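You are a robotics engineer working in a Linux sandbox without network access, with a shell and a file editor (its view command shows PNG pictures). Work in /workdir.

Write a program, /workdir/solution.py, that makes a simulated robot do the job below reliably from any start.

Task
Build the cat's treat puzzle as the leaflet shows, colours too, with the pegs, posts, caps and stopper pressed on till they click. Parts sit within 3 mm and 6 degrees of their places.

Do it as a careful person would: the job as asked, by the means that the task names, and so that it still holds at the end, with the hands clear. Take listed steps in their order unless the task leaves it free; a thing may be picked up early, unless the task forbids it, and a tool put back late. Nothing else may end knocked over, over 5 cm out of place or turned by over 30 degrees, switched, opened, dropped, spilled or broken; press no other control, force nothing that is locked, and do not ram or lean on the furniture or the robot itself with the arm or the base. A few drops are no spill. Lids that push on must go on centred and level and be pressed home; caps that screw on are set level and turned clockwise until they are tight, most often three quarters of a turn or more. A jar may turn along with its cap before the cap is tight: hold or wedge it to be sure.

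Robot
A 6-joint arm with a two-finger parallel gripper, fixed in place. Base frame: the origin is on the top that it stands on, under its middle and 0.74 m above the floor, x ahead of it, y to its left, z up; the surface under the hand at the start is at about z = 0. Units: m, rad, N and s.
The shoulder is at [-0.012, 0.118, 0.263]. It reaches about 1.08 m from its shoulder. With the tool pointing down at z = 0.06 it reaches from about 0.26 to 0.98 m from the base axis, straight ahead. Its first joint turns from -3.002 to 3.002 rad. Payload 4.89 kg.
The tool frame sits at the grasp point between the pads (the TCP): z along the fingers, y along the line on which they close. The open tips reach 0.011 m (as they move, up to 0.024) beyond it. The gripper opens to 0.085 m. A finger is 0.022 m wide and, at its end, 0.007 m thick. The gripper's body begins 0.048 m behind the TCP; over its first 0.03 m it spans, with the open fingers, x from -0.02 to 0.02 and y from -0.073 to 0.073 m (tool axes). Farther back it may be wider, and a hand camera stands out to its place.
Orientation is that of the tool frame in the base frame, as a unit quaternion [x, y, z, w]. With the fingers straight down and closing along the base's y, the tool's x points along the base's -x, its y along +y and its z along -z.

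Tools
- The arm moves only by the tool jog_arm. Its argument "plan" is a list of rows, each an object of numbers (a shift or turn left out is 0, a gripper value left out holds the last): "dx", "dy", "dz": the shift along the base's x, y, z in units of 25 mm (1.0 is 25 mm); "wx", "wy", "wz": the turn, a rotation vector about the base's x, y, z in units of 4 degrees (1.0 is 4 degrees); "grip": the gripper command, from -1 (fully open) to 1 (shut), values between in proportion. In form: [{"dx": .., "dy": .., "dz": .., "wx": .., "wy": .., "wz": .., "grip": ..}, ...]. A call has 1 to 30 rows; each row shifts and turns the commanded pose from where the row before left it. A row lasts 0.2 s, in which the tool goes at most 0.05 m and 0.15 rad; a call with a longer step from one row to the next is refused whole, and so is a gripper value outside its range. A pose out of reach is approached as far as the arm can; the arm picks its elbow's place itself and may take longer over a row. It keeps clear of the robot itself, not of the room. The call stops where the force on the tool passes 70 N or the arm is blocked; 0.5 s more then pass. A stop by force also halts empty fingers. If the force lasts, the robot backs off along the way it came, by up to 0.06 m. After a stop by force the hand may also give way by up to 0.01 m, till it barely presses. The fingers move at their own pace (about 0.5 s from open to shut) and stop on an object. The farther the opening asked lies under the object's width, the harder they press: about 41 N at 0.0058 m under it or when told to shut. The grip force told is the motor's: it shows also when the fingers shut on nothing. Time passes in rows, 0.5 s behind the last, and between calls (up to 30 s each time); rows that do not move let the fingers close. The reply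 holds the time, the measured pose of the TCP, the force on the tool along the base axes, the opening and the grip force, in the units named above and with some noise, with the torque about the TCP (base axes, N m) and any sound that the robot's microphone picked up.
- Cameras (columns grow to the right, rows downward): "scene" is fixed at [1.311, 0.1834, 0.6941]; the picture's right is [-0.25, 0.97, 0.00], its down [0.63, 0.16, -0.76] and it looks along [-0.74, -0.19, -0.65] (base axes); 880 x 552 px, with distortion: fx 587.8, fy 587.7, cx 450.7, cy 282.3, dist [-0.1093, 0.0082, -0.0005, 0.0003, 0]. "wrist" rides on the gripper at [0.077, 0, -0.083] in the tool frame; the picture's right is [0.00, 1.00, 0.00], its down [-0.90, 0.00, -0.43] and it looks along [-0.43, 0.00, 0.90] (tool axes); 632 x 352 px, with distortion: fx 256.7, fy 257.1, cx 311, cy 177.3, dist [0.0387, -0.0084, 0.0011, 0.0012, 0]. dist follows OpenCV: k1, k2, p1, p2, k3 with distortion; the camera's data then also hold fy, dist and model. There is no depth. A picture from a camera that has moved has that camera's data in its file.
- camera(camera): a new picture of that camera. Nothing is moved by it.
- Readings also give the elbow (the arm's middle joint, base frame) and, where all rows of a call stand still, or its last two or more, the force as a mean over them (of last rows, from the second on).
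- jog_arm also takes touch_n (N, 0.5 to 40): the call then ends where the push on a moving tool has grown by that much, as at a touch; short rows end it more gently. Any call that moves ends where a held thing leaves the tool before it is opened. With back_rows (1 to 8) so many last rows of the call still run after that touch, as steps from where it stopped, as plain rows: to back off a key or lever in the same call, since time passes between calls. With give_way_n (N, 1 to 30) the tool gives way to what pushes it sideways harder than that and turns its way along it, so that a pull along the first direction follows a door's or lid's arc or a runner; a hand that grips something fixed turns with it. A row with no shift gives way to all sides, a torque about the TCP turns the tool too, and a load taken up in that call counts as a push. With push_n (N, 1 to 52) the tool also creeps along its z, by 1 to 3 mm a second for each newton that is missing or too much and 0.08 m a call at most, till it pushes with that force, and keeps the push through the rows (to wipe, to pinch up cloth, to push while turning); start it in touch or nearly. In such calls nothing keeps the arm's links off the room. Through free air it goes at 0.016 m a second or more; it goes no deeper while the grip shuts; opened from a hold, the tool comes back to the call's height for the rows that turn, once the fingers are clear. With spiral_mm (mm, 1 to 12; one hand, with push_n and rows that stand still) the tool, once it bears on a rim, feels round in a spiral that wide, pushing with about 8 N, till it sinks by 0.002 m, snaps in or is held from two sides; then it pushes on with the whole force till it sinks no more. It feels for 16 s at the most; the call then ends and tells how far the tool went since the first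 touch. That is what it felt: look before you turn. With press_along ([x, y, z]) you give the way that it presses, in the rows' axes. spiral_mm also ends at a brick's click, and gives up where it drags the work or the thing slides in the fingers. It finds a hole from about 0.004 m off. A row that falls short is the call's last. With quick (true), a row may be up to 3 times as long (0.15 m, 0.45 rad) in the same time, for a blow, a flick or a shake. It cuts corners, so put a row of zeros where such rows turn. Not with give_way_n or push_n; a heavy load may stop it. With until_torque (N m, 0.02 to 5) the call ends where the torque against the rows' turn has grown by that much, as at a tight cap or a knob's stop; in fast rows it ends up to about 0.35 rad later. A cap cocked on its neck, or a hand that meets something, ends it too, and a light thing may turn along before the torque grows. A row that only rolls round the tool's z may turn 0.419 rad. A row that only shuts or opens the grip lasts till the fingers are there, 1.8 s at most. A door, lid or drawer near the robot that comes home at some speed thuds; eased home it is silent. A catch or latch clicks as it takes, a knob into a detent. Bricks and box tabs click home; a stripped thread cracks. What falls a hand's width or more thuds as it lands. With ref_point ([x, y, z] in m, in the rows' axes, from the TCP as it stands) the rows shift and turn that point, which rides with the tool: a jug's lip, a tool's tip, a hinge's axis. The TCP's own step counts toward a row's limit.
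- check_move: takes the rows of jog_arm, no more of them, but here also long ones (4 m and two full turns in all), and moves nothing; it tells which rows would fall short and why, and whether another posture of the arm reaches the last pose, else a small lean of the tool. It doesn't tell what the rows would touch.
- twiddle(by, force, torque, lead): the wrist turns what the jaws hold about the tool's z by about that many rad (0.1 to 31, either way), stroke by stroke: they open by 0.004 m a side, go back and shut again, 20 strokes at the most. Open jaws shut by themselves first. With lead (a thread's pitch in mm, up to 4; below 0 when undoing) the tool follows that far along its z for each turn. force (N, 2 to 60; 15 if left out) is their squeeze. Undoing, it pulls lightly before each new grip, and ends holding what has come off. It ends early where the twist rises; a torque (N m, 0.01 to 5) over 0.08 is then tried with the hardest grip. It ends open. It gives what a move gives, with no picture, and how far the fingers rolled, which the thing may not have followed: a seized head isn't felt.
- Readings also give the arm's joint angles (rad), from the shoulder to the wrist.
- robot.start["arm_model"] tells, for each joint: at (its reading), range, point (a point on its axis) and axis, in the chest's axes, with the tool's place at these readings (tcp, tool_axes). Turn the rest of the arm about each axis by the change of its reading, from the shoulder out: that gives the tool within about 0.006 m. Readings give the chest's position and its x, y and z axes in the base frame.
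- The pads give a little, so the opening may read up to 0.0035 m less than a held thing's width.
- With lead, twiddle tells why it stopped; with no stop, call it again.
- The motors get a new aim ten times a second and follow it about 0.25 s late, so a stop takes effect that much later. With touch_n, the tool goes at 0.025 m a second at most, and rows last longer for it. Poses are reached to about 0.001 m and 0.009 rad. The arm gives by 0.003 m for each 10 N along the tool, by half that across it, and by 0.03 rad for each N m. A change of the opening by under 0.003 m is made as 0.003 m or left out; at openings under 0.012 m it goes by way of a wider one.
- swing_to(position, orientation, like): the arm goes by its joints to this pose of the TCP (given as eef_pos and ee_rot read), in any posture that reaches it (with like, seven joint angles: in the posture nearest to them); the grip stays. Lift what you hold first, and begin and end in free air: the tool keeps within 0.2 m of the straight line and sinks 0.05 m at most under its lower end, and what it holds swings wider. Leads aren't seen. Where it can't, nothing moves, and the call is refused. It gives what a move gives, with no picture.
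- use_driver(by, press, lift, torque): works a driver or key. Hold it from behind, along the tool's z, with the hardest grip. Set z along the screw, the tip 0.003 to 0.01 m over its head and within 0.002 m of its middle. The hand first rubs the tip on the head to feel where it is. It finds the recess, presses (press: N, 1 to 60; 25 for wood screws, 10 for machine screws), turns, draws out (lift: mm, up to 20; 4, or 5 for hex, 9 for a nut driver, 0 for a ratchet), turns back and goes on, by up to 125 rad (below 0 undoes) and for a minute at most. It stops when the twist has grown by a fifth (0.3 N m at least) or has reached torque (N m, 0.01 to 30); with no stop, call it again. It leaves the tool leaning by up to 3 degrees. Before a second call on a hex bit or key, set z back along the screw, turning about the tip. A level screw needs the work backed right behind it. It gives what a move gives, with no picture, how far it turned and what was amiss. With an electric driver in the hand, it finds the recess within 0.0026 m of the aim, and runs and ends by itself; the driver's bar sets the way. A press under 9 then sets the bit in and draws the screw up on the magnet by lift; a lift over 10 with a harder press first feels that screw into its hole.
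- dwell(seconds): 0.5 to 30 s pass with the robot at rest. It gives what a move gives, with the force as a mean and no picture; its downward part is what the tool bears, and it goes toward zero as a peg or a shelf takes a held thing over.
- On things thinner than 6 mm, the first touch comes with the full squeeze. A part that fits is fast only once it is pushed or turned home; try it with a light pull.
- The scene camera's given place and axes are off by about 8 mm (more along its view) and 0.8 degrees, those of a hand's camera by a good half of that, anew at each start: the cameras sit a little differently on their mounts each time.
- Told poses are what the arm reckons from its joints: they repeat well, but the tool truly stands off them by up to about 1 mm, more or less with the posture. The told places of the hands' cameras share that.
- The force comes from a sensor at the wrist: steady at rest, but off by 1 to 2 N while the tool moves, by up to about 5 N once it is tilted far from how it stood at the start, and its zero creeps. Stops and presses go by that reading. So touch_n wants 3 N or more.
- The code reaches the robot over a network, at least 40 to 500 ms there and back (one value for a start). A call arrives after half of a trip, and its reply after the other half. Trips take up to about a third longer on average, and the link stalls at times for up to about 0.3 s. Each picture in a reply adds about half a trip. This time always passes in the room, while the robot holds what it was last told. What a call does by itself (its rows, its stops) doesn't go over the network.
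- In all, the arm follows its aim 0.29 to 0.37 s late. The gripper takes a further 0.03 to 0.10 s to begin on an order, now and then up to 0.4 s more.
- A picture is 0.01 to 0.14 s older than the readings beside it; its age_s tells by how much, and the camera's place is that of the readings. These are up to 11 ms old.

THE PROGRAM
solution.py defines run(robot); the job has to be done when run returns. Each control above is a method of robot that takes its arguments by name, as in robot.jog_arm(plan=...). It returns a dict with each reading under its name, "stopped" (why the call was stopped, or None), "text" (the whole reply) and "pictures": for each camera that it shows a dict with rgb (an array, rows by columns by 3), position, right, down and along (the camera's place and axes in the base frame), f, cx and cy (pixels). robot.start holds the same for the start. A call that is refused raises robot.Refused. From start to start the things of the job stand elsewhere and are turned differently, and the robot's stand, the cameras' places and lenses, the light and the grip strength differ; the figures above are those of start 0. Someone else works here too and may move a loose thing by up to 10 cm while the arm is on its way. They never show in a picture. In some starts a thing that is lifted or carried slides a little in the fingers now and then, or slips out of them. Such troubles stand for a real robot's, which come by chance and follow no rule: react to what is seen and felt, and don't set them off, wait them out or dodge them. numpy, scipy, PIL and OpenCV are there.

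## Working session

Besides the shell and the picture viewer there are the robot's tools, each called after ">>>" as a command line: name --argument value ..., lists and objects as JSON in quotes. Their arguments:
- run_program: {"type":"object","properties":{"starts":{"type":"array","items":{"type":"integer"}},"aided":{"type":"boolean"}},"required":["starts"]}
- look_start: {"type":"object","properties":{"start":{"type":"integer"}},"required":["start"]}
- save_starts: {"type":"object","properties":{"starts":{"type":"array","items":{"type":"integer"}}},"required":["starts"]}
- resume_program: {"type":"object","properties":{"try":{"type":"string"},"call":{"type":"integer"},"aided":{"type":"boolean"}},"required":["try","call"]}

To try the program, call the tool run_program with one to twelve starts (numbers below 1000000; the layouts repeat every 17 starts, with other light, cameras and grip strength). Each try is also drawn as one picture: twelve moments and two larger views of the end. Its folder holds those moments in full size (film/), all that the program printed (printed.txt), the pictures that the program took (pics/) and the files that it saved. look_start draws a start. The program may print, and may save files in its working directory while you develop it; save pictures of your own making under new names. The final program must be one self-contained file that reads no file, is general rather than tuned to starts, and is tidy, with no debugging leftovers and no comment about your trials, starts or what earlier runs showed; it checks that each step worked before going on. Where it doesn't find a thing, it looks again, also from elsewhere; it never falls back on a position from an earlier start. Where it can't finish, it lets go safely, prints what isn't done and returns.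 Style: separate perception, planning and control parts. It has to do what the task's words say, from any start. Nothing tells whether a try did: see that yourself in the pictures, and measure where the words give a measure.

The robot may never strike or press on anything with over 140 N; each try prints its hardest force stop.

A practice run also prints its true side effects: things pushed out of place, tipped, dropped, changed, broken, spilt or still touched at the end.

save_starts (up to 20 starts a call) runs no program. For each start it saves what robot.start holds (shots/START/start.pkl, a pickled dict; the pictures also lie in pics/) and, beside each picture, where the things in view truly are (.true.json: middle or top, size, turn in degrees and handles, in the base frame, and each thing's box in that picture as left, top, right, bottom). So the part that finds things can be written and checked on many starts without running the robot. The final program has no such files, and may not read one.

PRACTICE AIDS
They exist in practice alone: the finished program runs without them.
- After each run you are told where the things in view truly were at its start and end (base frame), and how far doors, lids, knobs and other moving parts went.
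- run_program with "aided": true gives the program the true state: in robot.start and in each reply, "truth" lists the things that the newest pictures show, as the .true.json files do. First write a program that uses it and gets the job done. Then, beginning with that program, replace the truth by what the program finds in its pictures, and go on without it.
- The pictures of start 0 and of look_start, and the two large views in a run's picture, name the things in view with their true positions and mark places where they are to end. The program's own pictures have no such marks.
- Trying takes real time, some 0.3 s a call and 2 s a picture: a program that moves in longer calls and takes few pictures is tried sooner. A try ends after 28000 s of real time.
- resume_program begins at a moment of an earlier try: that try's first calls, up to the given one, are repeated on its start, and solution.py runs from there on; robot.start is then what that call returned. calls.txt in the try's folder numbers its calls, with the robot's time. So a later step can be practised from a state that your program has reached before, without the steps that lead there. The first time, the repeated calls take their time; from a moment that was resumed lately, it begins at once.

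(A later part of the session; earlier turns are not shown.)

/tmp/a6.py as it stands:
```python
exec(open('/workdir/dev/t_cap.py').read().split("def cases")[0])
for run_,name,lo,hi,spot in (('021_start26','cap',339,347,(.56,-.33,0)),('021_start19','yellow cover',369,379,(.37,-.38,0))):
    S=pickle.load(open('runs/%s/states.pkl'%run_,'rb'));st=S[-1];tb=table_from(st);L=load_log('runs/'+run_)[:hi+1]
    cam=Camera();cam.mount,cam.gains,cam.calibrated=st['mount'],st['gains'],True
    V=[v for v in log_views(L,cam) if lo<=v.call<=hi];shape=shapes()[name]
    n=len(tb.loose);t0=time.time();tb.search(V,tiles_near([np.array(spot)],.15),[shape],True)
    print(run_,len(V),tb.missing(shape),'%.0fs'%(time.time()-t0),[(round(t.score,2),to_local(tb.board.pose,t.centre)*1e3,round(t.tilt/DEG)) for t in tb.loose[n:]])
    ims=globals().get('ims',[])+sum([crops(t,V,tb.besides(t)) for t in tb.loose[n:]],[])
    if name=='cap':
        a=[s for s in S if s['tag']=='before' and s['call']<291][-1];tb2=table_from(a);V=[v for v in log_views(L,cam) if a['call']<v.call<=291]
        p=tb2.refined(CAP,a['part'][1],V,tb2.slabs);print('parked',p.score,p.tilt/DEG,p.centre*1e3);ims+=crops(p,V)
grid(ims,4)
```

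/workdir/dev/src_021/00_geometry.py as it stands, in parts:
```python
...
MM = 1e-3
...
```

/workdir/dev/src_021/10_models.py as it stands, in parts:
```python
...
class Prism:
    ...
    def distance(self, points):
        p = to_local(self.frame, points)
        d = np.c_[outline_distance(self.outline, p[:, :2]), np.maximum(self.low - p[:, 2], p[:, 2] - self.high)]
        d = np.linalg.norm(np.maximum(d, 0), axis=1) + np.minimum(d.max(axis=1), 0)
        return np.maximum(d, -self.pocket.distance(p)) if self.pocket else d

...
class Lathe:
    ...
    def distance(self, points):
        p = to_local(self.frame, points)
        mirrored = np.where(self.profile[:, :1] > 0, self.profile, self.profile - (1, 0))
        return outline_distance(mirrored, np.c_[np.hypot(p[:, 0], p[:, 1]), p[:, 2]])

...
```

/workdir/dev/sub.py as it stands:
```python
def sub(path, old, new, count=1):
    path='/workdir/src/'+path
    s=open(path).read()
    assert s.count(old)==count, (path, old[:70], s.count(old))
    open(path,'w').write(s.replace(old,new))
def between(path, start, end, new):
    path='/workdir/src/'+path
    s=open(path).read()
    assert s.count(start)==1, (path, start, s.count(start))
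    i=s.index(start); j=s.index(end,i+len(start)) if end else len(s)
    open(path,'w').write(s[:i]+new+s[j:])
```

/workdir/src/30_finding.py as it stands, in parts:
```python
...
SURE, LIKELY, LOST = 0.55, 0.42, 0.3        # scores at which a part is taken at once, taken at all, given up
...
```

```bash
cd /workdir && cat src/30_finding.py
```

```text
# ======================================================================================
# Perception: the leaflet, and finding the parts
# ======================================================================================

def balance_white(camera, views, leaflet):
    """Takes the camera's colour cast from the leaflet's paper."""
    points = apply(leaflet.pose @ LEAFLET.frame, square_grid(0.14, 0.01) * (1.4, 1, 1))
    pixels = np.concatenate([sample(v.rgb, v.project(points)[None])[0][v.shows(points)] for v in views]).astype(float)
    pixels = pixels[pixels.max(axis=1) < 250]
    if len(pixels) > 100:
        paper = pixels[pixels.sum(axis=1) >= np.percentile(pixels.sum(axis=1), 60)]
        camera.gains = np.clip(np.median(paper.mean(axis=1, keepdims=True) / paper, axis=0), 0.8, 1.25).astype(np.float32)
        for view in views:
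            view.cache.clear()


def plan_pose(leaflet):
    return leaflet.pose @ LEAFLET.frame @ pose(np.r_[PLAN_CENTRE, 3] * MM)


def read_plan(view, leaflet):
    """The colours that the leaflet's plan shows at the wells and at the peg holes; None if they are not clear."""
    guess = plan_pose(leaflet)
    shifts = square_grid(0.03, 0.002) @ guess[:3, :3].T
    prior = stiffness((10, 10, 3), (1, 2, 1), guess[:3, :3])
    fits = [fit(PLAN, T, [view], prior) for _, T in peaks(sweep(PLAN, [guess], shifts, [view], 2.0), [guess], shifts, 4, 0.005)]
    plan = max(fits, key=lambda thing: thing.score)

    def colours_at(places, radius, colours):
        patches = [apply(plan.pose, square_grid(radius, radius / 2) + np.r_[place, 0] * PLAN_SCALE * MM) for place in places]
        likeness = np.array([[sample(view.hue(c), view.project(p)[None])[0].mean() * view.shows(p).all() for c in colours]
                             for p in patches])
        return [colours[k] for k in likeness.argmax(axis=1)], likeness.max(axis=1).min()

    (covers, cover_clarity), (pegs, peg_clarity) = colours_at(WELLS, 4 * MM, list(COVERS)), colours_at(PEG_HOLES, MM, list(PEGS))
    counts_agree = sorted(covers) == sorted(COVERS) and all(pegs.count(c) == KIT[shape] for c, shape in PEGS.items())
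    return (covers, pegs) if plan.score > 0.5 and counts_agree and min(cover_clarity, peg_clarity) > 0.15 else None


TILE, STEP = 0.08, 0.004
SURE, LIKELY, LOST = 0.55, 0.42, 0.3        # scores at which a part is taken at once, taken at all, given up
SUNK = {POST: 14 * MM, FENCE: 12 * MM, STOPPER: 7 * MM, **dict.fromkeys(PEGS.values(), 12 * MM)}   # in a tray's holes


@functools.lru_cache(maxsize=None)
def attitudes(shape, stage):
    """Poses of a part with its middle over the origin and its lowest point at z = 0: upright, lying or any other."""
    tilts = ((0,), (90, 180), (25, 50, 70, 135) if shape.is_round else (25, 55, 135))[stage]
    rolls = (0,) if shape.is_round or stage == 0 else (0, 90) if stage == 1 else (0, 45, 90, 135)
    count = 2 * int(np.ceil(np.pi * shape.radius / 0.008))
    poses = []
    for tilt, roll in itertools.product(tilts, rolls):
        for k in range(count if tilt % 180 else 0 if roll else 1 if shape.is_round else count // 2):
            R = rot(Z * 2 * np.pi * k / count) @ rot(Y * tilt * DEG) @ rot(Z * roll * DEG)
            poses.append(pose(np.r_[-(R @ shape.centre)[:2], -shape.lowest(R)], R))
    return poses


def overlap(a, b, share=0.06):
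    """Whether two parts take up the same room, with more than a share of their skins."""
    apart = np.linalg.norm(a.centre - b.centre)
    return apart < 0.012 or apart < a.shape.radius + b.shape.radius and any(
        (one.distance(apply(other.pose, other.shape.skin)) < -1.2 * MM).mean() > share for one, other in ((a, b), (b, a)))


def shows_way_up(part):
    """Pictures tell which way up a part is, but for a cap on its side: its pocket is then black on black."""
    return part.shape is not CAP or abs(part.pose[2, 2]) > 0.7


def views_of(point, views, count=5):
    """The nearest views that show a point."""
    showing = [v for v in views if v.shows(point[None])[0]]
    return sorted(showing, key=lambda v: np.linalg.norm(v.eye - point))[:count]


class Table:
    """What is known to be on the table."""

    def __init__(self):
        self.board = self.leaflet = None
        self.trays, self.loose = [], []
        self.seated = []                    # the places that are filled
        self.last_seen = {}                 # kind of part -> where one was lost
        self.laid = []                      # the poses in which parts were put down with their way up known

    @property
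    def slabs(self):
        return [t for t in (self.board, self.leaflet, *self.trays) if t]

    @property
    def parts(self):
        return self.loose + [self.home(place) for place in self.seated]

    def besides(self, part):
        """What may hide a part."""
        return [t for t in self.parts + self.slabs if t is not part]

    def missing(self, shape):
        return KIT[shape] - sum(t.shape is shape for t in self.parts)

    def lose(self, part):
        if part in self.loose:
            self.loose.remove(part)
        self.last_seen[part.shape] = part.centre

    def home(self, place):
        return Thing(place.shape, self.board.pose @ place.pose)

    def knows_attitude(self, part):
        """That of a cap is sure only if it lies flat, or as it was put down."""
        return part.shape is not CAP or abs(part.pose[2, 2]) > 0.998 \
            or any(np.less(gap(part.pose, T), (0.015, 12 * DEG)).all() for T in self.laid)

    def in_the_way(self, place):
        """The loose parts that would hinder a part's being lowered into a place."""
        way = np.concatenate([apply(self.home(place).pose, place.shape.skin) + Z * rise for rise in (0.008, 0.02, 0.035)])
        return [t for t in self.loose if t.distance(way).min() < 1.5 * MM]

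    def ground(self, points):
        """Height of the table, tray or board under each point."""
        height = np.zeros(len(points))
        for slab in (self.board, *self.trays):
            inside = (np.abs(to_local(slab.pose, points)[:, :2]) < slab.shape.high[:2]).all(axis=1)
            height[inside] = slab.pose[2, 3] + slab.shape.high[2]
        return height

    def settled(self, shape, T, views, others, reaches=(6, 4, 3, 2, 1.5)):
        """A part fitted to the views; if they allow that it rests on the ground or stands in a hole, it is set exactly so."""
        part = fit(shape, T, views, LOOSE, others, reaches)
        up = part.pose[2, :3]
        rest = shape.nearest_rest(up)
        R = part.pose[:3, :3] @ swing(rest, up)
        level = pose(part.centre - R @ shape.centre, R)
        sunk = np.array([0, SUNK.get(shape, 0) * (rest[2] > 0.9)])
        drop = min(level[2, 3] + shape.lowest(R) - self.ground(part.centre[None])[0] + sunk, key=abs)
        if abs(drop) > 6 * MM or angle_between(up, rest) > (45 if shape is CAP else 15) * DEG:
            return part
        resting = fit(shape, shifted(level, -drop * Z), views, stiffness((10, 10, 0.15), (0.05, 0.05, 20)), others, (4, 3, 2, 1.5))
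        return resting if resting.score > part.score - 0.06 or abs(drop) < 2 * MM and angle_between(up, rest) < 4 * DEG else part

    def refined(self, shape, T, views, others):
        """The best fit of a part near a pose, or turned over from it."""
        part = self.settled(shape, T, views, others)
        if shape not in (CUP, CAP) or part.score < LOST:
            return part
        turns = ([X * np.pi] if shows_way_up(part) else []) + ([Y * np.pi / 2, Y * -np.pi / 2] if shape is CAP else [])
        starts = [nudged(part.pose, np.r_[0, 0, 0, part.pose[:3, :3] @ turn], shape.centre) for turn in turns]
        fits = [part] + [self.settled(shape, start, views, others, (3, 2, 1.5)) for start in starts]
        return max(fits, key=lambda t: t.evidence * (1 - 0.03 * t.tilt))

    def rests(self, part):
        """Whether a part is borne by something or stands in a hole, and is not just a shadow under the leaflet."""
        skin, (along, behind, _) = apply(part.pose, part.shape.skin), to_local(self.leaflet.pose, part.centre)
        above = (skin[:, 2] - self.ground(skin)).min()
        borne = above < 4 * MM or any(t.distance(skin).min() < 4 * MM for t in self.parts if t is not part)
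        under_leaflet = abs(along) < LEAFLET.high[0] and 0.6 * part.centre[2] < behind < 0.22
        return borne and skin[:, 2].min() > -4 * MM and not under_leaflet and (self.leaflet.distance(skin) > -4 * MM).all()

    def _guesses(self, shape, stage, views, tiles):
        guesses = []
        for tile in tiles:
            near = views_of(tile + 0.03 * Z, views, 4)
            if len(near) < 2:
                continue
            shifts = square_grid(TILE / 2, STEP)
            shifts[:, 2] = self.ground(shifts + tile)
            pixels = [v.project(shifts + tile + np.array([0.005, 0.015, 0.03])[:, None, None] * Z) for v in near]
            keep = np.mean([sample(v.activity, uv) for v, uv in zip(near, pixels)], axis=0).max(axis=0) > 0.5
            if shape.colour:
                tint = np.mean([sample(v.tint(shape.colour), uv) for v, uv in zip(near, pixels)], axis=0).max(axis=0)
                keep &= ndimage.maximum_filter(tint.reshape(round(np.sqrt(len(tint))), -1), 5).ravel() > 0.4
            shifts = shifts[keep]
            drops = ((0, SUNK.get(shape, 0)), (0,), (0, 9 * MM, 18 * MM))[stage]
            shifts = np.unique(np.concatenate([shifts - drop * Z for drop in drops]), axis=0)
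            shifts = shifts[shifts[:, 2] > -2 * MM]
            if len(shifts):
                poses = [shifted(T, tile) for T in attitudes(shape, stage)]
                guesses += peaks(sweep(shape, poses, shifts, near, 2.5), poses, shifts, 2 + 2 * stage, 0.012)
        return sorted(guesses, key=lambda guess: -guess[0])

    def _perches(self, shape, views, tiles):
        """Guesses for a part that lies on other parts or leans on them or on the leaflet."""
        turns = [T[:3, :3] for stage in range(3) for T in attitudes(shape, stage)]
        poses, guesses = [pose(-R @ shape.centre, R) for R in turns], []
        for tile in tiles:
            shifts = lattice(tile - (TILE / 2, TILE / 2, 0), tile + (TILE / 2, TILE / 2, 0.125), max(STEP, shape.radius / 8))
            room = np.min([t.distance(shifts) for t in self.parts + [self.leaflet]], axis=0)
            shifts = shifts[(room > 2 * MM) & (room < 0.7 * shape.radius) & (shifts[:, 2] > self.ground(shifts) + 8 * MM)]
            near = views_of(tile + 0.06 * Z, views, 4)
            if shape.colour and len(near) > 1 and len(shifts):
                shifts = shifts[np.mean([sample(v.tint(shape.colour), v.project(shifts)[None], outside=1)[0] for v in near], axis=0) > 0.5]
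            if len(near) > 1 and len(shifts):
                guesses += peaks(sweep(shape, poses, shifts, near, 2.5), poses, shifts, 8, 0.006)
        return sorted(guesses, key=lambda guess: -guess[0])

    def search(self, views, tiles, shapes, aloft=False):
        """Looks for the missing parts of some kinds in squares of the table: upright first, then in any pose, and at last
        perhaps on top of other things."""
        candidates = []
        for stage, least in enumerate((SURE, SURE, LIKELY, LIKELY)[:3 + aloft]):
            wanted, parts = [s for s in shapes if self.missing(s) > 0], self.parts
            bodies = [apply(t.pose, t.shape.skin) for t in parts] + [apply(self.leaflet.pose, LEAFLET.surface[::20])]
            for view in views if wanted else ():
                view.disregard(bodies * (stage < 3) + [corners(*box) for box in STAND], [self.board, *self.trays])
            for shape in wanted:
                guesses = self._guesses(shape, stage, views, tiles) if stage < 3 else self._perches(shape, views, tiles)
                free = (T for _, T in guesses if not any(overlap(Thing(shape, T), t, 0.06 if stage < 3 else 0.25) for t in parts))
                for T in itertools.islice(free, 3 * self.missing(shape) + 3 + 4 * stage):
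                    candidates.append(self.refined(shape, T, views_of(apply(T, shape.centre), views), self.besides(None)))
            for part in sorted(candidates, key=lambda t: -t.evidence):
                if part.score > least and self.missing(part.shape) > 0 and self.rests(part) \
                        and not any(overlap(part, t) for t in self.parts):
                    self.loose.append(part)


def levelled(T):
    return flat_pose(T[0, 3], T[1, 3], 0, yaw_of(T))


def fit_load(load, view):
    """The part between the pads (a Thing in the tool frame) as a view shows it, also if it has slid or swung.

    One view does not tell how far off the part is, so a slide is taken to go downward as far as the view allows."""
    shape, start, line = load.shape, view.tool @ load.pose, view.tool[:3, 1]
    across, down = unit(np.cross(line, apply(start, shape.centre) - view.eye)), line * line[2] - Z
    slide = unit(across + 6 * down * (down @ across))
    axes = np.c_[slide, line, np.cross(slide, line)]
    pivot = to_local(start, apply(view.tool, Z * (tip_reach(view.opening) - 6 * MM)))
    shifts = np.outer(np.arange(-20, 21) * MM, slide)

    def best_of(turns, prior):
        poses = [nudged(start, np.r_[0, 0, 0, line * turn * DEG], pivot) for turn in turns]
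        guesses = [start] + [T for _, T in peaks(sweep(shape, poses, shifts, [view], 2.5), poses, shifts, 3, 0.003)]
        return max((fit(shape, T, [view], prior, shaded=True) for T in guesses),
                   key=lambda t: t.score - 8 * np.linalg.norm(t.centre - apply(start, shape.centre)))

    slid = best_of([0], stiffness((2, 0.15, 0.15), (0.1, 0.4, 0.1), axes))
    swung = best_of(range(-40, 41, 4), stiffness((2, 0.15, 0.15), (0.1, 5, 0.1), axes))
    print("      load", round(slid.score, 2), to_local(view.tool, slid.centre) * 1e3 - load.centre * 1e3, "| swung", round(swung.score, 2), to_local(view.tool, swung.centre) * 1e3 - load.centre * 1e3, round(rotvec(swung.pose[:3, :3] @ start[:3, :3].T) @ line / DEG, 1), round(slid.seen))  # DEV
    best = swung if swung.score > 1.35 * slid.score + 0.1 else slid
    return Thing(shape, inverse(view.tool) @ best.pose, best.score)


def free_spots(table, tray, views, count=3):
    """Spots on a tray that look plain and have room round them, the best first."""
    for view in views:
        view.disregard([], [table.board, *table.trays])
    spots = apply(tray.pose, lattice(TRAY.high * (-1, -1, 1) + (0.045, 0.045, 0), TRAY.high - (0.045, 0.045, 0), 0.01))
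    around = spots[:, None] + square_grid(0.014, 0.014)
    busy = np.mean([sample(v.activity, v.project(around), outside=UNSEEN).mean(axis=1) for v in views], axis=0)
    room = np.min([t.distance(spots + 0.02 * Z) for t in table.parts] + [np.full(len(spots), 0.1)], axis=0)
    cost, chosen = busy + ramp(room, 0.1, 0.03), []
    for k in np.argsort(cost):
        if room[k] > 0.035 and all(np.linalg.norm(spots[k] - spot) > 0.05 for spot in chosen):
            chosen.append(spots[k])
    return chosen[:count]


def tiles_near(centres, reach):
    """The middles of the squares that come within a reach of any of some points."""
    middle = np.round(np.mean(centres, axis=0) / TILE) * TILE * (1, 1, 0)
    tiles = square_grid(np.ptp(centres, axis=0).max() + reach + 2 * TILE, TILE) + middle
    return tiles[np.linalg.norm(tiles[:, None, :2] - np.array(centres)[:, :2], axis=2).min(axis=1) < reach + TILE / 2]
```

```bash
cd /workdir && cat src/70_survey.py
```

```text
# ======================================================================================
# Control: looking for things, and keeping track of them
# ======================================================================================

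HIGH = 0.49                     # a height of the wrist camera at which the hand clears everything on the table


class Surveyor:
    def __init__(self, pilot):
        self.pilot, self.hand, self.table = pilot, pilot.hand, pilot.table
        self.leaflet_in_scene = None
        self.vain_hunts = []                    # the kinds of part that were looked for everywhere, once for each time

    def survey(self):
        """Finds all things; gives the leaflet's steps."""
        hand = self.hand
        hand.follow([glide(hand.tool, shifted(hand.tool, Z * max(HIGH - 0.09 - hand.tool[2, 3], 0.01)))])
        high, near = self.retried(self.calibrate)
        steps = leaflet_steps(*self.read_leaflet())
        self.map_parts(high, near)
        return steps

    @staticmethod
    def retried(action, times=4):
        for _ in range(times - 1):
            try:
                return action()
            except Setback as setback:
                print(f"{setback}; looking again")
        return action()

    def look_down(self, point, yaws=None):
        return self.pilot.look(eyes_near(np.r_[point[:2], HIGH]), square_grid(0.15, 0.15) + point * (1, 1, 0), yaws)

    def ring_views(self):
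        board = self.table.board.pose
        return [v for spot in ((-0.3, -0.1), (-0.3, 0.25), (0.3, 0.25), (0.3, -0.1)) for v in self.look_down(apply(board, (*spot, 0)))]

    def board_guesses(self):
        if self.table.board:
            yield self.table.board.centre
        for guess in find_slab(BOARD, [self.hand.scene_view()], np.array([0.35, 0]), 0.8, count=12)[:3]:
            yield guess.centre
        for bearing in np.array([0, -40, 40, -80, 80, -110, 110]) * DEG:
            yield 0.6 * np.array([np.cos(bearing), np.sin(bearing), 0])

    def spot_board(self):
        """Finds the board from high above; gives that view."""
        for guess in self.board_guesses():
            for view in self.look_down(guess):
                best = find_slab(BOARD, [view], guess, 0.3)[0]
                print("   board", round(best.score, 2), best.pose[:3, 3] * 1e3, yaw_of(best.pose) / DEG)  # DEV
                if best.score > (0.35 if self.table.seated else 0.45):
                    self.table.board = Thing(BOARD, levelled(best.pose))
                    return view
        raise Setback("the board was not found")

    def calibrate_on(self, views):
        board = calibrate(self.hand.wrist_camera, views, levelled(self.table.board.pose))
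        self.table.board = board
        checks = [judged(BOARD, board.pose, [view], self.table.besides(board)) for view in views]
        print("   calibrated", round(board.score, 2), board.pose[:3, 3] * 1e3, self.hand.wrist_camera.mount[:3, 3] / MM, np.array([c.score for c in checks]))  # DEV
        if len(views) < 3 or any(check.score < 0.4 and check.seen > 150 for check in checks):
            raise Setback("the views of the board disagree")

    def calibrate(self):
        """Finds the board, the leaflet and how the wrist camera sits; gives the high and the near views."""
        hand, table = self.hand, self.table
        hand.wrist_camera = Camera()
        high = [self.spot_board()]
        yaw, way = lean_and_yaw(hand.tool[:3, :3])[1], np.sign(hand.arm.solve([hand.tool])[1][0, 5])
        turns = yaw + way * np.array([75, 150, 225]) * DEG
        for turn in turns:
            high += self.look_down(table.board.centre + rot(Z * turn) @ (-0.08, 0, 0), turn + np.array([0, -0.4, 0.4]))
        self.calibrate_on(high)
        if not table.leaflet:
            self.find_leaflet(high)
        near = []
        for (x, y, z), turn in zip(((-0.12, -0.03, 0.215), (0, -0.07, 0.24), (0.12, -0.03, 0.215)), turns[::-1] - 0.5 * way):
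            points = apply(table.board.pose, square_grid(0.06, 0.06) + (x * 0.6, 0, 0.02))
            near += self.pilot.look(eyes_near(apply(table.board.pose, (x, y, z))), points, turn + np.array([0, -0.4, 0.4]))
        self.calibrate_on(high + near)
        return high, near

    def leaflet_guesses(self, views):
        board = self.table.board
        guesses = find_slab(LEAFLET, [self.hand.scene_view()], board.centre, 0.45, others=[board])[:2]
        guesses += find_slab(LEAFLET, views, board.centre, 0.45, others=[board])[:2] if views else []
        yield from sorted(guesses, key=lambda guess: -guess.score)
        yield from find_slab(LEAFLET, views + self.ring_views(), board.centre, 0.55, others=[board])[:4]

    def face_leaflet(self, guess):
        """Fits the leaflet to a view of its face; gives that view, or None if it does not show the leaflet."""
        for view in self.pilot.look(eyes_near(apply(guess, (0, -0.2, HIGH))), apply(guess, LEAFLET.surface[::260])):
            best = self.leaflet_near(guess, view, 0.09, 12)
            print("   leaflet", 0, round(best.score, 2), best.pose[:3, 3] * 1e3, yaw_of(best.pose) / DEG)  # DEV
            if best.score > 0.45:
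                self.table.leaflet = best
                return view
        return None

    def find_leaflet(self, views):
        for guess in self.leaflet_guesses(views):
            view = self.face_leaflet(guess.pose)
            if view:
                self.leaflet_in_scene = self.leaflet_near(self.table.leaflet.pose, self.hand.scene_view(), 0.06, 28)
                balance_white(view.camera, [view], self.table.leaflet)
                return
        raise Setback("the leaflet was not found")

    @staticmethod
    def leaflet_near(guess, view, reach, degrees):
        yaws = yaw_of(guess) + np.arange(-degrees, degrees + 1, 4) * DEG
        return find_slab(LEAFLET, [view], guess[:3, 3], reach, yaws, count=4)[0]

    def watch_leaflet(self):
        """Finds the leaflet anew if the fixed camera shows that it has moved."""
        scene, before = self.hand.scene_view(), self.leaflet_in_scene
        here = fit(LEAFLET, before.pose, [scene], stiffness((3, 3, 1), (0.2, 0.2, 1)))
        if here.score < 0.45:
            now = self.leaflet_near(before.pose, scene, 0.13, 28)
            if now.score > max(here.score + 0.15, 0.45) and gap(now.pose, before.pose)[0] > 0.012:
                print("   leaflet moved", round(here.score, 2), round(now.score, 2), (now.pose - before.pose)[:3, 3] * 1e3)  # DEV
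                self.table.leaflet.pose = levelled(now.pose @ inverse(before.pose) @ self.table.leaflet.pose)
                self.leaflet_in_scene = now
                self.face_leaflet(self.table.leaflet.pose)

    def read_leaflet(self):
        for distance, aside, lift in ((0.17, 0, 0.7), (0.2, -0.4, 1.2), (0.2, 0.4, 1.2), (0.26, 0, 0.4), (0.15, 0, 1.5)):
            plan = plan_pose(self.table.leaflet)
            eye = plan[:3, 3] + distance * unit(plan[:3, 2] + aside * plan[:3, 0] + lift * Z)
            for view in self.pilot.look(eyes_near(eye), apply(plan, square_grid(0.05, 0.05))):
                colours = read_plan(view, self.table.leaflet)
                print("   plan", colours)  # DEV
                if colours:
                    return colours
            self.find_leaflet([])
        raise Setback("the leaflet could not be read")

    def tray_guesses(self, views):
        for extra in (lambda: [], self.ring_views):
            views = views + extra()
            for _ in range(2):
                yield from find_slab(TRAY, views, self.table.board.centre, 0.5, np.arange(0, 180, 4) * DEG, self.table.slabs)[:1]
            yield from find_slab(TRAY, views, self.table.board.centre, 0.5, np.arange(0, 180, 4) * DEG, self.table.slabs)[1:3]

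    def map_parts(self, high, near):
        """Finds the trays, and the loose parts on and beside them."""
        table, views = self.table, list(near)
        table.trays, table.loose = [], []
        for guess in self.tray_guesses(high):
            if any(np.linalg.norm(guess.centre - tray.centre) < 0.15 for tray in table.trays):
                continue
            over = self.pilot.look_over(guess.pose)
            if over:
                tray = find_slab(TRAY, over, guess.centre, 0.06, yaw_of(guess.pose) + np.arange(-8, 9, 4) * DEG, count=4)[0]
                print("   tray", round(guess.score, 2), round(tray.score, 2), to_local(table.board.pose, tray.pose[:3, 3]) * 1e3, len(over))  # DEV
                views += over
                table.trays += [tray] * (tray.score > 0.4)
            if len(table.trays) == 2:
                break
        high.clear()
        centres = [apply(slab.pose, (x, y, 0)) for slab in (table.board, *table.trays) for x in (-0.07, 0.07) for y in (-0.08, 0.08)]
        table.search(views, tiles_near(centres, 0.15), list(KIT))
        print("   parts", [(t.shape.name, round(t.score, 2), round(t.tilt / DEG)) for t in table.loose if t.score < 0.6 or t.tilt > 0.1], "missing", [s.name for s in KIT if table.missing(s)])  # DEV

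    def resurvey(self):
        """Finds the board, the trays and the loose parts anew."""
        high = [self.spot_board()]
        for side in (-0.15, 0.15):
            high += self.look_down(apply(self.table.board.pose, (side, 0, 0)))
        self.track(self.table.board, high)
        self.map_parts(high, [])

    def track(self, slab, views, others=()):
        """Fits the board or a tray to new views; tells whether it is still about where it was."""
        others, before = self.table.besides(slab) + list(others), levelled(slab.pose)
        prior = stiffness((1.5, 1.5, 0.15), (0.03, 0.03, 0.6))
        now = fit(slab.shape, before, views, prior, others, (7, 5, 3, 2, 1.5))
        print("      track", slab.shape.name, round(now.score, 2), round(now.seen), (now.pose - slab.pose)[:3, 3] * 1e3, round(wrap(yaw_of(now.pose) - yaw_of(slab.pose)) / DEG, 2))  # DEV
        if now.score < 0.5 and now.seen > 30:
            for view in views:
                view.disregard([], [])
            turned, shifts = [before @ flat_pose(0, 0, 0, turn * DEG) for turn in range(-8, 9)], square_grid(0.03, 0.002)
            guesses = peaks(sweep(slab.shape, turned, shifts, views, 2.5), turned, shifts, 4, 0.004)
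            far = max((fit(slab.shape, T, views, prior, others) for _, T in guesses), key=lambda t: t.evidence)
            print("      wide track", round(far.score, 2), round(far.seen), (far.pose - slab.pose)[:3, 3] * 1e3, round(wrap(yaw_of(far.pose) - yaw_of(slab.pose)) / DEG, 2))  # DEV
            if far.score > max(now.score + 0.15, 0.5):
                for part in [t for t in self.table.loose if slab.bears(t)]:
                    part.pose = far.pose @ inverse(before) @ part.pose
                now = far
        if now.score > 0.4:
            slab.pose = now.pose
        return now.score > 0.35 or now.seen < 60

    def refresh(self, views, point, target=None):
        """Fits what lies round a point to new views, and drops the parts that are gone from there; gives their kinds."""
        table, gone = self.table, []
        for slab in (table.board, *table.trays):
            if slab.distance(point[None])[0] < 0.06 and not self.track(slab, views):
                print(f"the {slab.shape.name} has moved")
                self.resurvey()
                raise Setback("things have been moved")
        for part in [t for t in table.loose if np.linalg.norm(t.centre - point) < 0.1]:
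            showing = views_of(part.centre, views)
            if len(showing) < 2 and part is not target:
                continue
            now = table.refined(part.shape, part.pose, showing, table.besides(part))
            if part is target or now.score < 0.5: print("      refit", part.shape.name, round(now.score, 2), round(now.seen), (now.centre - part.centre) * 1e3, "tilt", round(now.tilt / DEG, 1))  # DEV
            if now.score > (LIKELY if part is target else SURE):
                part.pose, part.score = now.pose, now.score
            elif part is target or now.score < LOST and now.seen > 80:
                table.lose(part)
                gone.append(part.shape)
        return gone

    def examine(self, part):
        """Looks closely at a part and round it; gives the views, or None if it is not there."""
        table = self.table
        views = self.pilot.look_round(part.centre, 2 if part.tilt < 5 * DEG else 3, table.besides(part))
        gone = self.refresh(views, part.centre, part)
        known = list(table.loose)
        if gone:
            table.search(views, tiles_near([part.centre], 0.1), gone)
        for found in [t for t in table.loose if t not in known and t.shape is part.shape]:
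            if part not in table.loose and found.score > SURE and np.linalg.norm(found.centre - part.centre) < 0.03:
                part.pose, part.score = found.pose, found.score
                table.loose[table.loose.index(found)] = part
        return views if part in table.loose else None

    def hunt(self, shape):
        """Looks for a missing part: first where one was lost, then farther and farther away."""
        table = self.table
        if self.vain_hunts.count(shape) > 1:
            return False
        origin = table.last_seen.get(shape, table.board.centre) * (1, 1, 0)
        around = [spot for spot in apply(levelled(table.board.pose), lattice((-0.55, -0.3, 0), (0.55, 0.3, 0), 0.26))
                  if 0.2 < np.linalg.norm(spot[:2] - self.hand.arm.shoulder[:2]) < 1.0 and table.leaflet.distance(spot[None])[0] > 0.03]
        for spot in [origin] + sorted(around, key=lambda spot: np.linalg.norm(spot - origin)):
            known = list(table.loose)
            views = self.pilot.look_over(flat_pose(*spot, yaw_of(table.board.pose) + len(self.vain_hunts) * np.pi / 4))
            self.refresh(views, spot)
            table.search(views, tiles_near([spot], 0.15), [shape], aloft=True)
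            print("   hunt", shape.name, spot, [(round(t.score, 2), t.centre * 1e3, round(t.tilt / DEG)) for t in table.loose if t not in known])  # DEV
            for part in [t for t in table.loose if t not in known]:
                if part.score < SURE:
                    self.examine(part)
            if any(t.shape is shape and t not in known for t in table.loose):
                return True
        self.vain_hunts.append(shape)
        return False

    def find_spots(self, point):
        """Free spots on the trays, those on the nearer tray first."""
        spots = []
        for tray in sorted(self.table.trays, key=lambda tray: np.linalg.norm(tray.centre - point)):
            views = self.pilot.look_over(tray.pose, ((0, -1), (0, 1))) if len(spots) < 2 else []
            spots += free_spots(self.table, tray, views) if views else []
        return spots
```

```bash
cd /workdir && cat src/80_build.py
```

```text
# ======================================================================================
# Control: building
# ======================================================================================

CLEAR_OF_HOLE = 0.018           # the height over a hole's mouth from which the hand takes a last look
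TIP_PUSHES = (25, 38, 52)       # N
GRIP_PUSHES = (0.35, 0.62, 0.78)    # as shares of the grip's force; a part slides between the pads under a harder push
TAPS = np.array([(2, 0), (-2, 0), (1, 1.7), (-1, -1.7), (-1, 1.7), (1, -1.7), (4, 0), (-4, 0), (3, 1.7), (-3, -1.7),
                 (3, -1.7), (-3, 1.7)]) * MM        # along the pads and across them


class Builder:
    def __init__(self, robot):
        self.table, self.hand = Table(), Hand(robot)
        self.pilot = Pilot(self.hand, self.table)
        self.surveyor = Surveyor(self.pilot)
        self.places = []
        self.latched = set()                    # the places at which a part has clicked
        self.stuck = set()                      # those at which pressing did not get it home
        self.spots = []                         # free spots for putting the held part down
        self.vain_grips = []                    # the tool poses in which taking a part has failed
        self.setbacks = 0                       # since the last part went home
        self.parkings = 0                       # likewise
        self.shoves = 0
        self.misses = 0                         # vain tries to seat the held part
        self.sure_hold = True                   # whether it is known how the held part sits; if not, it is put down
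        self.in_doubt = False                   # whether setbacks suggest that things no longer lie as they were seen

    def is_done(self, place):
        return place in self.table.seated and (place in self.latched or not place.clicks)

    def build(self):
        steps = self.surveyor.survey()
        self.places = [place for step in steps for place in step]
        for _ in range(3):
            for step in steps:
                self.do_step(step)
            self.surveyor.retried(self.inspect)
            if all(map(self.is_done, self.places)):
                return

    def do_step(self, step):
        self.setbacks, self.parkings, self.vain_grips = 0, 0, []
        for _ in range(10 + 10 * len(step)):
            todo = [place for place in step if not self.is_done(place) and all(base in self.table.seated for base in place.bases)]
            if not todo and not self.pilot.load or self.setbacks > 7:
                break
            try:
                unlatched = [place for place in todo if place in self.table.seated]
                if self.pilot.load:
                    self.deliver(todo)
                elif unlatched:
                    self.press_home(unlatched[0])
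                elif not self.fetch(todo):
                    break
            except Setback as setback:
                print(f"setback: {setback}")
                self.setbacks += 1
                self.in_doubt |= self.setbacks % 4 == 3
                self.pilot.check_load()
        self.let_go()

    # ---- taking a part

    def fetch(self, places):
        """Takes a part for one of some places, or one that is in its way; tells whether there is any to take."""
        table, shapes = self.table, list(dict.fromkeys(place.shape for place in places))
        self.pilot.rise()
        self.surveyor.watch_leaflet()
        if self.in_doubt and self.setbacks:
            self.in_doubt = False
            self.surveyor.resurvey()
        for shape in [s for s in table.last_seen if table.missing(s) > 0]:
            self.surveyor.hunt(shape)
            table.last_seen.pop(shape)
        if not any(t.shape in shapes for t in table.loose) and not any(self.surveyor.hunt(shape) for shape in shapes):
            return False
        parts = sorted((t for t in table.loose if t.shape in shapes),
                       key=lambda t: (t.tilt < 15 * DEG, -t.pose[2, 3] // 0.008, np.linalg.norm(t.centre - table.board.centre)))
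        first, neighbours = self.setbacks // 2 % len(parts), self.neighbours(parts, places)
        blockers = [t for place in places for t in table.in_the_way(place) if t not in parts]
        if self.take_any(blockers + neighbours * (self.parkings % 5 == 4), []) \
                or self.take_any(parts[first:] + parts[:first], places) \
                or any(self.shove(tray, part) for tray in table.trays for part in parts if part in table.loose) \
                or self.take_any(blockers + parts, [], makeshift_grasps) or self.take_any(neighbours, []):
            return True
        raise Setback("no part can be taken as things lie")

    def neighbours(self, parts, places):
        """The other loose parts that lie nearest to some parts or places."""
        points = [t.centre for t in parts] + [self.table.home(place).centre for place in places]
        distances = {t: t.distance(np.array(points)).min() for t in self.table.loose if t not in parts}
        return [t for t in sorted(distances, key=distances.get) if distances[t] < 0.1][:3]

    def shove(self, tray, part):
        """Pushes a tray a little away from a part that lies close beside it; tells whether there is a way to."""
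        hand, pilot = self.hand, self.pilot
        if self.shoves > 1 or tray.bears(part) or part.distance(apply(tray.pose, TRAY.surface)).min() > 0.025:
            return False
        pilot.rise()
        hand.set_opening(0)
        try:
            start, end = pilot.go(plan_shoves(pilot.room(), hand.tool, tray, part), lambda way: (shifted(way[0], 0.03 * Z), way[1]))
        except NoWay:
            return False
        hand.settle(shifted(start, 0.03 * Z))
        if hand.feel(start, 4):
            raise Setback("the fingers did not get down beside the tray")
        self.shoves += 1
        hand.feel(end, 25, 3 * MM)
        print("   shoved", (hand.tool - start)[:3, 3] * 1e3, (end - start)[:3, 3] * 1e3, hand.force - hand.idle_force)  # DEV
        hand.feel(shifted(hand.tool, unit((start - end)[:3, 3]) * 5 * MM), 25)
        self.surveyor.resurvey()
        return True

    def take_any(self, parts, places, repertoire=usual_grasps):
        return any(part in self.table.loose and self.take(part, places, repertoire) for part in parts)

    def take(self, part, places, repertoire):
        """Picks a part up so that it can be seated, or else put down better; tells whether there is a way to."""
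        table, views = self.table, self.surveyor.examine(part)
        if views is None:
            raise Setback(f"the {part.shape.name} is not where it was")
        print("  take", part.shape.name, "tilt", round(part.tilt / DEG), part.centre * 1e3)  # DEV
        for place in places:
            if place.shape is part.shape and place not in self.stuck and self.sits_in(part, place):
                table.loose.remove(part)
                table.seated.append(place)
                return True
        self.spots, self.sure_hold = [], table.knows_attitude(part) and repertoire is usual_grasps
        if self.sure_hold and self.take_for(part, home_goals(table, part, places), views, repertoire):
            return True
        self.spots = self.surveyor.find_spots(part.centre)
        return self.take_for(part, parking_goals(part.shape, self.spots, part.tilt + 10 * DEG), views, repertoire)

    def take_for(self, part, goals, views, repertoire):
        """Picks a part up so that it can be left at one of some goals; tells whether there is a way to."""
        stops = varied(plan_pickups(self.pilot.room(part), self.hand.tool, part, goals, repertoire), self.vain_grips)
        try:
            stop = self.pilot.go(stops, lambda stop: (stop.hover, stop.tool), lambda stop: stop.opening)
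        except NoWay:
            return False
        print("   pick w", stop.pinch.width, "open", round(stop.opening * 1e3), "cost", round(stop.cost, 1), "lean", round(angle_between(stop.tool[:3, 2], -Z) / DEG), "to", stop.goal.place and stop.goal.place.spot)  # DEV
        try:
            self.close_on(part, stop, views)
        except Setback:
            self.vain_grips.append(stop.tool)
            raise
        return True

    def close_on(self, part, stop, views):
        """From over a part: takes a last look, goes down round it, grips it and lifts it."""
        table, hand, shape = self.table, self.hand, part.shape
        hand.settle(stop.hover)
        view, others = hand.wrist_view(), table.besides(part)
        now = table.settled(shape, stop.part.pose, views + [view] * 2, others, (4, 3, 2, 1.5))
        last = judged(shape, now.pose, [view], others, shaded=True)
        print("      hover", round(now.score, 2), round(last.score, 2), round(last.seen), (now.centre - stop.part.centre) * 1e3, round(gap(now.pose, stop.part.pose)[1] / DEG, 1))  # DEV
        if last.score < LOST and last.seen > 30 or np.linalg.norm(now.centre - stop.part.centre) > 4 * MM:
            raise Setback(f"the {shape.name} has moved")
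        tool = shifted(stop.tool, (now.centre - stop.part.centre) * (1, 1, 0))
        hand.settle(shifted(tool, Z * (hand.tool[2, 3] - tool[2, 3])), Z * tip_reach(stop.opening))
        aim = shifted(hand.tool, Z * (tool[2, 3] - hand.tool[2, 3]))
        touched = hand.feel(shifted(aim, 6 * MM * Z), 5) or hand.feel(aim, 4, 2 * MM)
        if touched: print("      touch at", round((hand.tool[2, 3] - aim[2, 3]) * 1e3, 1))  # DEV
        if hand.tool[2, 3] > aim[2, 3] + 2.5 * MM:
            raise Setback(f"the fingers did not get down round the {shape.name}")
        if touched:
            hand.withdraw(2 * MM)
        hand.set_opening(0)
        print("      grip", round(hand.opening * 1e3, 1), hand.force - hand.idle_force, (hand.tool - tool)[:3, 3] * 1e3)  # DEV
        if not -4.5 * MM < hand.opening - stop.pinch.width * MM < 1.5 * MM:
            hand.set_opening(stop.opening)
            raise Setback(f"the fingers did not get hold of the {shape.name}")
        table.loose.remove(part)
        load = Thing(shape, inverse(hand.tool) @ now.pose)
        self.pilot.load, self.pilot.pinch, self.misses = Thing(shape, centred(load, stop.pinch)), stop.pinch, 0

    # ---- setting a part down

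    def deliver(self, places):
        """Seats the held part in one of some places, or else puts it down where it can be taken better."""
        pilot, places = self.pilot, places if self.sure_hold else []
        goals = home_goals(self.table, pilot.load, places)
        stops = list(itertools.islice(plan_deliveries(pilot.room(), self.hand.tool, pilot.load, pilot.pinch, goals), 12))
        if (self.misses == 3 or not stops) and self.park(places):
            return
        if not stops:
            raise Setback(f"there is no room to set the {pilot.load.shape.name} down")
        first = 2 * self.misses % len(stops)
        self.seat(stops[first:] + stops[:first])

    def seat(self, stops):
        table, hand, pilot = self.table, self.hand, self.pilot

        def ends(stop):
            return shifted(stop.tool, Z * (stop.goal.place.depth * MM + CLEAR_OF_HOLE)), stop.tool

        try:
            stop = pilot.carry(stops, ends) if self.misses < 2 else pilot.go(stops, ends)
        except Setback:
            self.misses += 1
            raise
        place, spin = stop.goal.place, inverse(table.board.pose) @ stop.goal.pose
        print("   seat", place.spot, "cost", round(stop.cost, 1), "lean", round(angle_between(stop.tool[:3, 2], -Z) / DEG))  # DEV
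        hand.settle(ends(stop)[0])
        view, (slid, swung) = pilot.look_at_load()
        if not self.surveyor.track(table.board, [view], [Thing(place.shape, hand.tool @ pilot.load.pose)]):
            self.surveyor.resurvey()
            raise Setback("the board has been moved")
        home = table.board.pose @ spin
        if slid > 3 * MM or swung > 3 * DEG or gap(home, stop.goal.pose)[0] > 3 * MM:
            return
        self.misses += 1
        self.insert(place, home)
        self.release(stop.opening, stop.hover[2, 3] - stop.tool[2, 3])
        table.seated.append(place)
        self.stuck.discard(place)
        if hand.clicked and place.clicks:
            self.latched.add(place)
        else:
            self.verify(place, [hand.wrist_view()])
        self.setbacks = self.parkings = 0

    def insert(self, place, home):
        """Lowers the held part into its hole, feels for the hole if it meets the rim, and pushes it home."""
        hand, held, is_peg = self.hand, self.pilot.load.pose, place.shape in PEGS.values()
        tool = home @ inverse(held)

        def height():
            return (hand.tool @ held)[2, 3] - home[2, 3]

        def descend(to, force, step):
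            return hand.feel(shifted(hand.tool, Z * (to - height())), force, step)

        hand.clicked = False
        hand.settle(shifted(tool, Z * height()), held[:3, 3])
        print("      aim error", (hand.tool @ held - home)[:2, 3] * 1e3, rotvec((hand.tool @ held)[:3, :3] @ home[:3, :3].T) / DEG)  # DEV
        if not descend(place.depth * MM + 4 * MM, 5, 5 * MM):
            descend(-4 * MM, 11 if is_peg else 4, 2 * MM)
        print("      touch", round(height() * 1e3, 1), hand.force - hand.idle_force, hand.clicked)  # DEV
        found = height() < place.catch * MM
        if not found and height() < place.depth * MM + 6 * MM:
            found = self.tap_for_hole(tool, place) if is_peg else self.circle_for_hole(tool, place)
        self.pilot.check_load()
        if not found or not self.pilot.load:
            hand.relax()
            raise Setback(f"the {place.shape.name} did not go into its place")
        for share in GRIP_PUSHES if place.clicks else GRIP_PUSHES[:1]:
            if not hand.clicked and height() > -3 * MM:
                hand.push(share * hand.squeeze)
                print("      push", round(share * hand.squeeze), round(height() * 1e3, 1), hand.force - hand.idle_force, hand.clicked)  # DEV

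    def circle_for_hole(self, home, place):
        """Rubs the held part round on the rim of its hole; home is the hand's pose with the part in place."""
        hand, rim = self.hand, self.hand.tool[2, 3]
        hand.push(10, 5, spiral_mm=4)
        print("      SPIRAL", (hand.tool - home)[:3, 3] * 1e3, hand.force - hand.idle_force, hand.clicked, str(hand.reply["stopped"])[17:50])  # DEV
        return hand.tool[2, 3] < max(home[2, 3] + place.catch * MM, rim - place.depth * MM + 2.5 * MM)

    def tap_for_hole(self, home, place):
        """Sets a peg down here and there round its hole, since rubbing would swing it between the pads."""
        hand, across = self.hand, unit(home[:3, 1] * (1, 1, 0))
        over, taps = shifted(home, Z * (hand.tool[2, 3] - home[2, 3] + 8 * MM)), [(hand.tool[2, 3], np.zeros(3))]
        for offset in TAPS @ (np.cross(across, Z), across):
            hand.tap(shifted(over, offset), 0.016, 11)
            taps.append((hand.tool[2, 3], offset))
            print("      tap", offset[:2] * 1e3, (hand.tool - home)[:3, 3] * 1e3, hand.force - hand.idle_force, hand.clicked)  # DEV
            (lowest, best), highest = min(taps, key=lambda tap: tap[0]), max(height for height, _ in taps)
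            if hand.clicked or lowest < max(home[2, 3] + place.catch * MM, highest - 4 * MM):
                if best is not offset:
                    hand.tap(shifted(over, best), 0.016, 11)
                return hand.tool[2, 3] < lowest + 2 * MM
        return False

    def release(self, opening, rise):
        self.hand.relax()
        self.hand.set_opening(opening)
        self.pilot.load = None
        self.hand.withdraw(rise)

    def sits_in(self, part, place):
        home = self.table.board.pose @ place.pose
        turned = 0 if part.shape.is_round else abs(wrap(2 * (yaw_of(part.pose) - yaw_of(home)))) / 2
        offset = part.centre - apply(home, part.shape.centre)
        slack = place.catch / 3.6 if place.clicks else 0.65
        return (np.hypot(*offset[:2]) < max(2, 1.7 * slack) * MM and -2.5 * MM < offset[2] < 3.5 * slack * MM
                and max(part.tilt, turned) < max(4.5, 3.3 * slack) * DEG)

    def verify(self, place, views):
        """Makes sure that a part sits in its place; if it does not, it counts as loose again."""
        table, home = self.table, self.table.board.pose @ place.pose
        others = [t for t in table.besides(None) if not np.allclose(t.pose, home)]

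        def best_fit(views):
            return max((fit(place.shape, shifted(home, Z * rise), views, LOOSE, others, (6, 4, 3, 2, 1.5))
                        for rise in (0, place.depth * MM / 2, place.depth * MM)), key=lambda t: t.score)

        part = best_fit(views) if len(views) > 2 else \
            fit(place.shape, home, views, stiffness((0.3, 0.3, 0.2), (0.5, 0.5, 0.5)), others, (3, 2, 1.5), shaded=True)
        print("      verify", place.shape.name, len(views), round(part.score, 2), round(part.seen), (part.pose - home)[:3, 3] * 1e3, round(gap(part.pose, home)[1] / DEG, 1))  # DEV
        if part.score < LIKELY or not self.sits_in(part, place):
            views = self.pilot.look_round(part.centre, 3, others)
            self.surveyor.refresh(views, part.centre)
            home = table.board.pose @ place.pose
            part = best_fit(views)
            print("      verify again", round(part.score, 2), round(part.seen), (part.pose - home)[:3, 3] * 1e3, round(gap(part.pose, home)[1] / DEG, 1))  # DEV
        if part.score > LOST and self.sits_in(part, place):
            return
        table.seated.remove(place)
        self.latched.discard(place)
        if part.score > LIKELY:
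            table.loose.append(part)
        else:
            self.table.lose(part)
        raise Setback(f"{place} does not sit right")

    def press_home(self, place):
        """Presses a seated part with the shut fingertips until it clicks."""
        table, hand, pilot = self.table, self.hand, self.pilot
        pilot.rise()
        hand.set_opening(0)
        others = [table.home(other) for other in table.seated if other is not place] + table.loose + table.slabs
        tools = plan_presses(Room(hand.arm, others), hand.tool, table.home(place))
        tool = pilot.go(tools, lambda T: (shifted(T, Z * CLEAR_OF_HOLE), T))
        before = table.board.pose
        hand.settle(shifted(tool, Z * CLEAR_OF_HOLE))
        if not self.surveyor.track(table.board, [hand.wrist_view()]):
            self.surveyor.resurvey()
            raise Setback("the board has been moved")
        tool = table.board.pose @ inverse(before) @ tool
        hand.settle(shifted(tool, Z * CLEAR_OF_HOLE), Z * tip_reach(0))
        hand.clicked = False
        touched = hand.feel(shifted(hand.tool, Z * (tool[2, 3] - hand.tool[2, 3] - 4 * MM)), 4, 2 * MM)
        print("   press", place.spot, "touch", round((hand.tool - tool)[2, 3] * 1e3, 1))  # DEV
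        for force in TIP_PUSHES if touched else ():
            if not hand.clicked and -3 * MM < hand.tool[2, 3] - tool[2, 3] < (place.catch + 1) * MM:
                hand.push(force, 10)
                print("      push", force, round((hand.tool - tool)[2, 3] * 1e3, 1), hand.force - hand.idle_force, hand.clicked)  # DEV
        is_home = hand.clicked or touched and abs(hand.tool[2, 3] - tool[2, 3]) < 2 * MM
        hand.relax()
        hand.withdraw(0.025)
        if not hand.clicked:
            self.verify(place, [hand.wrist_view()])
        if is_home:
            self.latched.add(place)
            return
        self.stuck.add(place)
        table.seated.remove(place)
        table.loose.append(table.home(place))
        raise Setback(f"{place} did not click")

    def park(self, places=()):
        """Puts the held part down on a tray, if possible so that it can be taken for one of some places; tells whether
        there is a way to."""
        hand, pilot, shape = self.hand, self.pilot, self.pilot.load.shape
        self.spots = self.spots or self.surveyor.find_spots(hand.tool[:3, 3])
        stops = plan_parkings(pilot.room(), hand.tool, pilot.load, pilot.pinch, self.spots, home_goals(self.table, pilot.load, places))
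        if not stops:
            return False
        stop = pilot.carry(stops, lambda stop: (shifted(stop.tool, 0.025 * Z), stop.tool))
        print("   park", stop.part.centre * 1e3, "tilt", round(stop.part.tilt / DEG), "cost", round(stop.cost, 1), "lean", round(angle_between(stop.tool[:3, 2], -Z) / DEG))  # DEV
        hand.settle(shifted(stop.tool, 0.025 * Z))
        slid, swung = pilot.look_at_load()[1]
        if slid > 3 * MM or swung > 6 * DEG:
            return True
        if not hand.feel(shifted(hand.tool, -0.02 * Z), 4):
            hand.feel(shifted(hand.tool, -0.01 * Z), 3, 1.5 * MM)
        part = Thing(shape, hand.tool @ pilot.load.pose)
        print("      down", (part.pose - stop.part.pose)[:3, 3] * 1e3, hand.force - hand.idle_force)  # DEV
        self.table.loose.append(part)
        if self.sure_hold:
            self.table.laid.append(part.pose)
        self.release(stop.opening, stop.hover[2, 3] - stop.tool[2, 3])
        self.spots = []
        self.parkings += 1
        return True

    def let_go(self):
        """Leaves the hand empty: the held part goes on a tray, or failing that on whatever is under it."""
        for _ in range(3):
            try:
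                if self.pilot.load:
                    self.park()
            except Setback as setback:
                print(f"setback: {setback}")
                self.pilot.check_load()
        if self.pilot.load:
            self.hand.feel(shifted(self.hand.tool, -Z * lowest_point(self.hand.tool, self.hand.opening, self.pilot.load)), 4)
            self.table.lose(Thing(self.pilot.load.shape, self.hand.tool @ self.pilot.load.pose))
            self.release(self.hand.opening + 0.01, 0.03)

    # ---- the end

    def inspect(self):
        """Looks over the board; whatever no longer sits in its place counts as loose again."""
        table = self.table
        views = self.pilot.look_over(levelled(table.board.pose) @ flat_pose(0, 0, 0.03, np.pi / 2))
        self.surveyor.refresh(views, table.board.centre)
        for place in [p for p in table.seated if p not in self.latched and not any(p in other.bases for other in table.seated)]:
            try:
                self.verify(place, views_of(table.home(place).centre, views))
            except Setback as setback:
                print(f"setback: {setback}")

    def finish(self):
        """Lets go, takes the hand clear, and tells what is not done."""
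        try:
            self.let_go()
            self.hand.withdraw(max(0.25 - self.hand.tool[2, 3], 0.01))
            self.hand.set_opening(WIDE)
        except Setback as setback:
            print(f"setback: {setback}")
        undone = [place for place in self.places if not self.is_done(place)]
        for place in undone:
            print(f"not done: {place}" + (" has not clicked" if place in self.table.seated else ""))
        if not undone:
            print("the puzzle is built" if self.places else "not done: nothing is built")


def run(robot):
    builder = Builder(robot)
    try:
        builder.build()
    except Setback as setback:
        print(f"giving up: {setback}")
    finally:
        builder.finish()
```

```bash
cd /workdir && cat > /tmp/e5.py <<'EOF'
exec(open('/workdir/dev/sub.py').read())
f='src/30_finding.py'
sub(f,'''enumerate((SURE, SURE, LIKELY, LIKELY)[:3 + aloft]):''','''enumerate((SURE,) * (2 + aloft) + (LIKELY,)):''')
sub(f,'''        """Whether a part is borne by something or stands in a hole, and is not just a shadow under the leaflet."""''',
'''        """Whether a part is borne by something or stands in a hole, and is not just the leaflet's print or shadow."""''')
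sub(f,'''        return borne and skin[:, 2].min() > -4 * MM and not under_leaflet and (self.leaflet.distance(skin) > -4 * MM).all()''',
'''        off_leaflet = self.leaflet.distance(skin).min() > (-3 * MM if part.score > SURE else 5 * MM)
        return borne and skin[:, 2].min() > -4 * MM and off_leaflet and not under_leaflet''')
EOF
python /tmp/e5.py; export OMP_NUM_THREADS=1; time python /tmp/a6.py
```

```text
021_start26 4 0 11s [(0.42, array([-44.88, 172.59,   9.45]), 90)]
parked 0.8014498244488433 0.0002776064408700815 [ 861.49 -431.46   24.81]
021_start19 4 0 5s [(0.74, array([-130.91,   63.18,   54.18]), 19)]Traceback (most recent call last):
  File "/tmp/e5.py", line 3, in <module>
    sub(f,'''enumerate((SURE, SURE, LIKELY, LIKELY)[:3 + aloft]):''','''enumerate((SURE,) * (2 + aloft) + (LIKELY,)):''')
    ~~~^^^^^^^^^^^^^^^^^^^^^^^^^^^^^^^^^^^^^^^^^^^^^^^^^^^^^^^^^^^^^^^^^^^^^^^^^^^^^^^^^^^^^^^^^^^^^^^^^^^^^^^^^^^^^^^^^^
  File "<string>", line 3, in sub
FileNotFoundError: [Errno 2] No such file or directory: '/workdir/src/src/30_finding.py'

real	0m21.157s
user	0m21.153s
sys	0m0.471s
```

```bash
cd /workdir && sed -i "s#f='src/30_finding.py'#f='30_finding.py'#" /tmp/e5.py && python /tmp/e5.py; export OMP_NUM_THREADS=1; time python /tmp/a6.py
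```

```text
021_start26 4 1 11s []
parked 0.8014498244488433 0.0002776064408700815 [ 861.49 -431.46   24.81]
021_start19 4 0 5s [(0.74, array([-130.91,   63.18,   54.18]), 19)]
real	0m20.775s
user	0m20.983s
sys	0m0.487s
```

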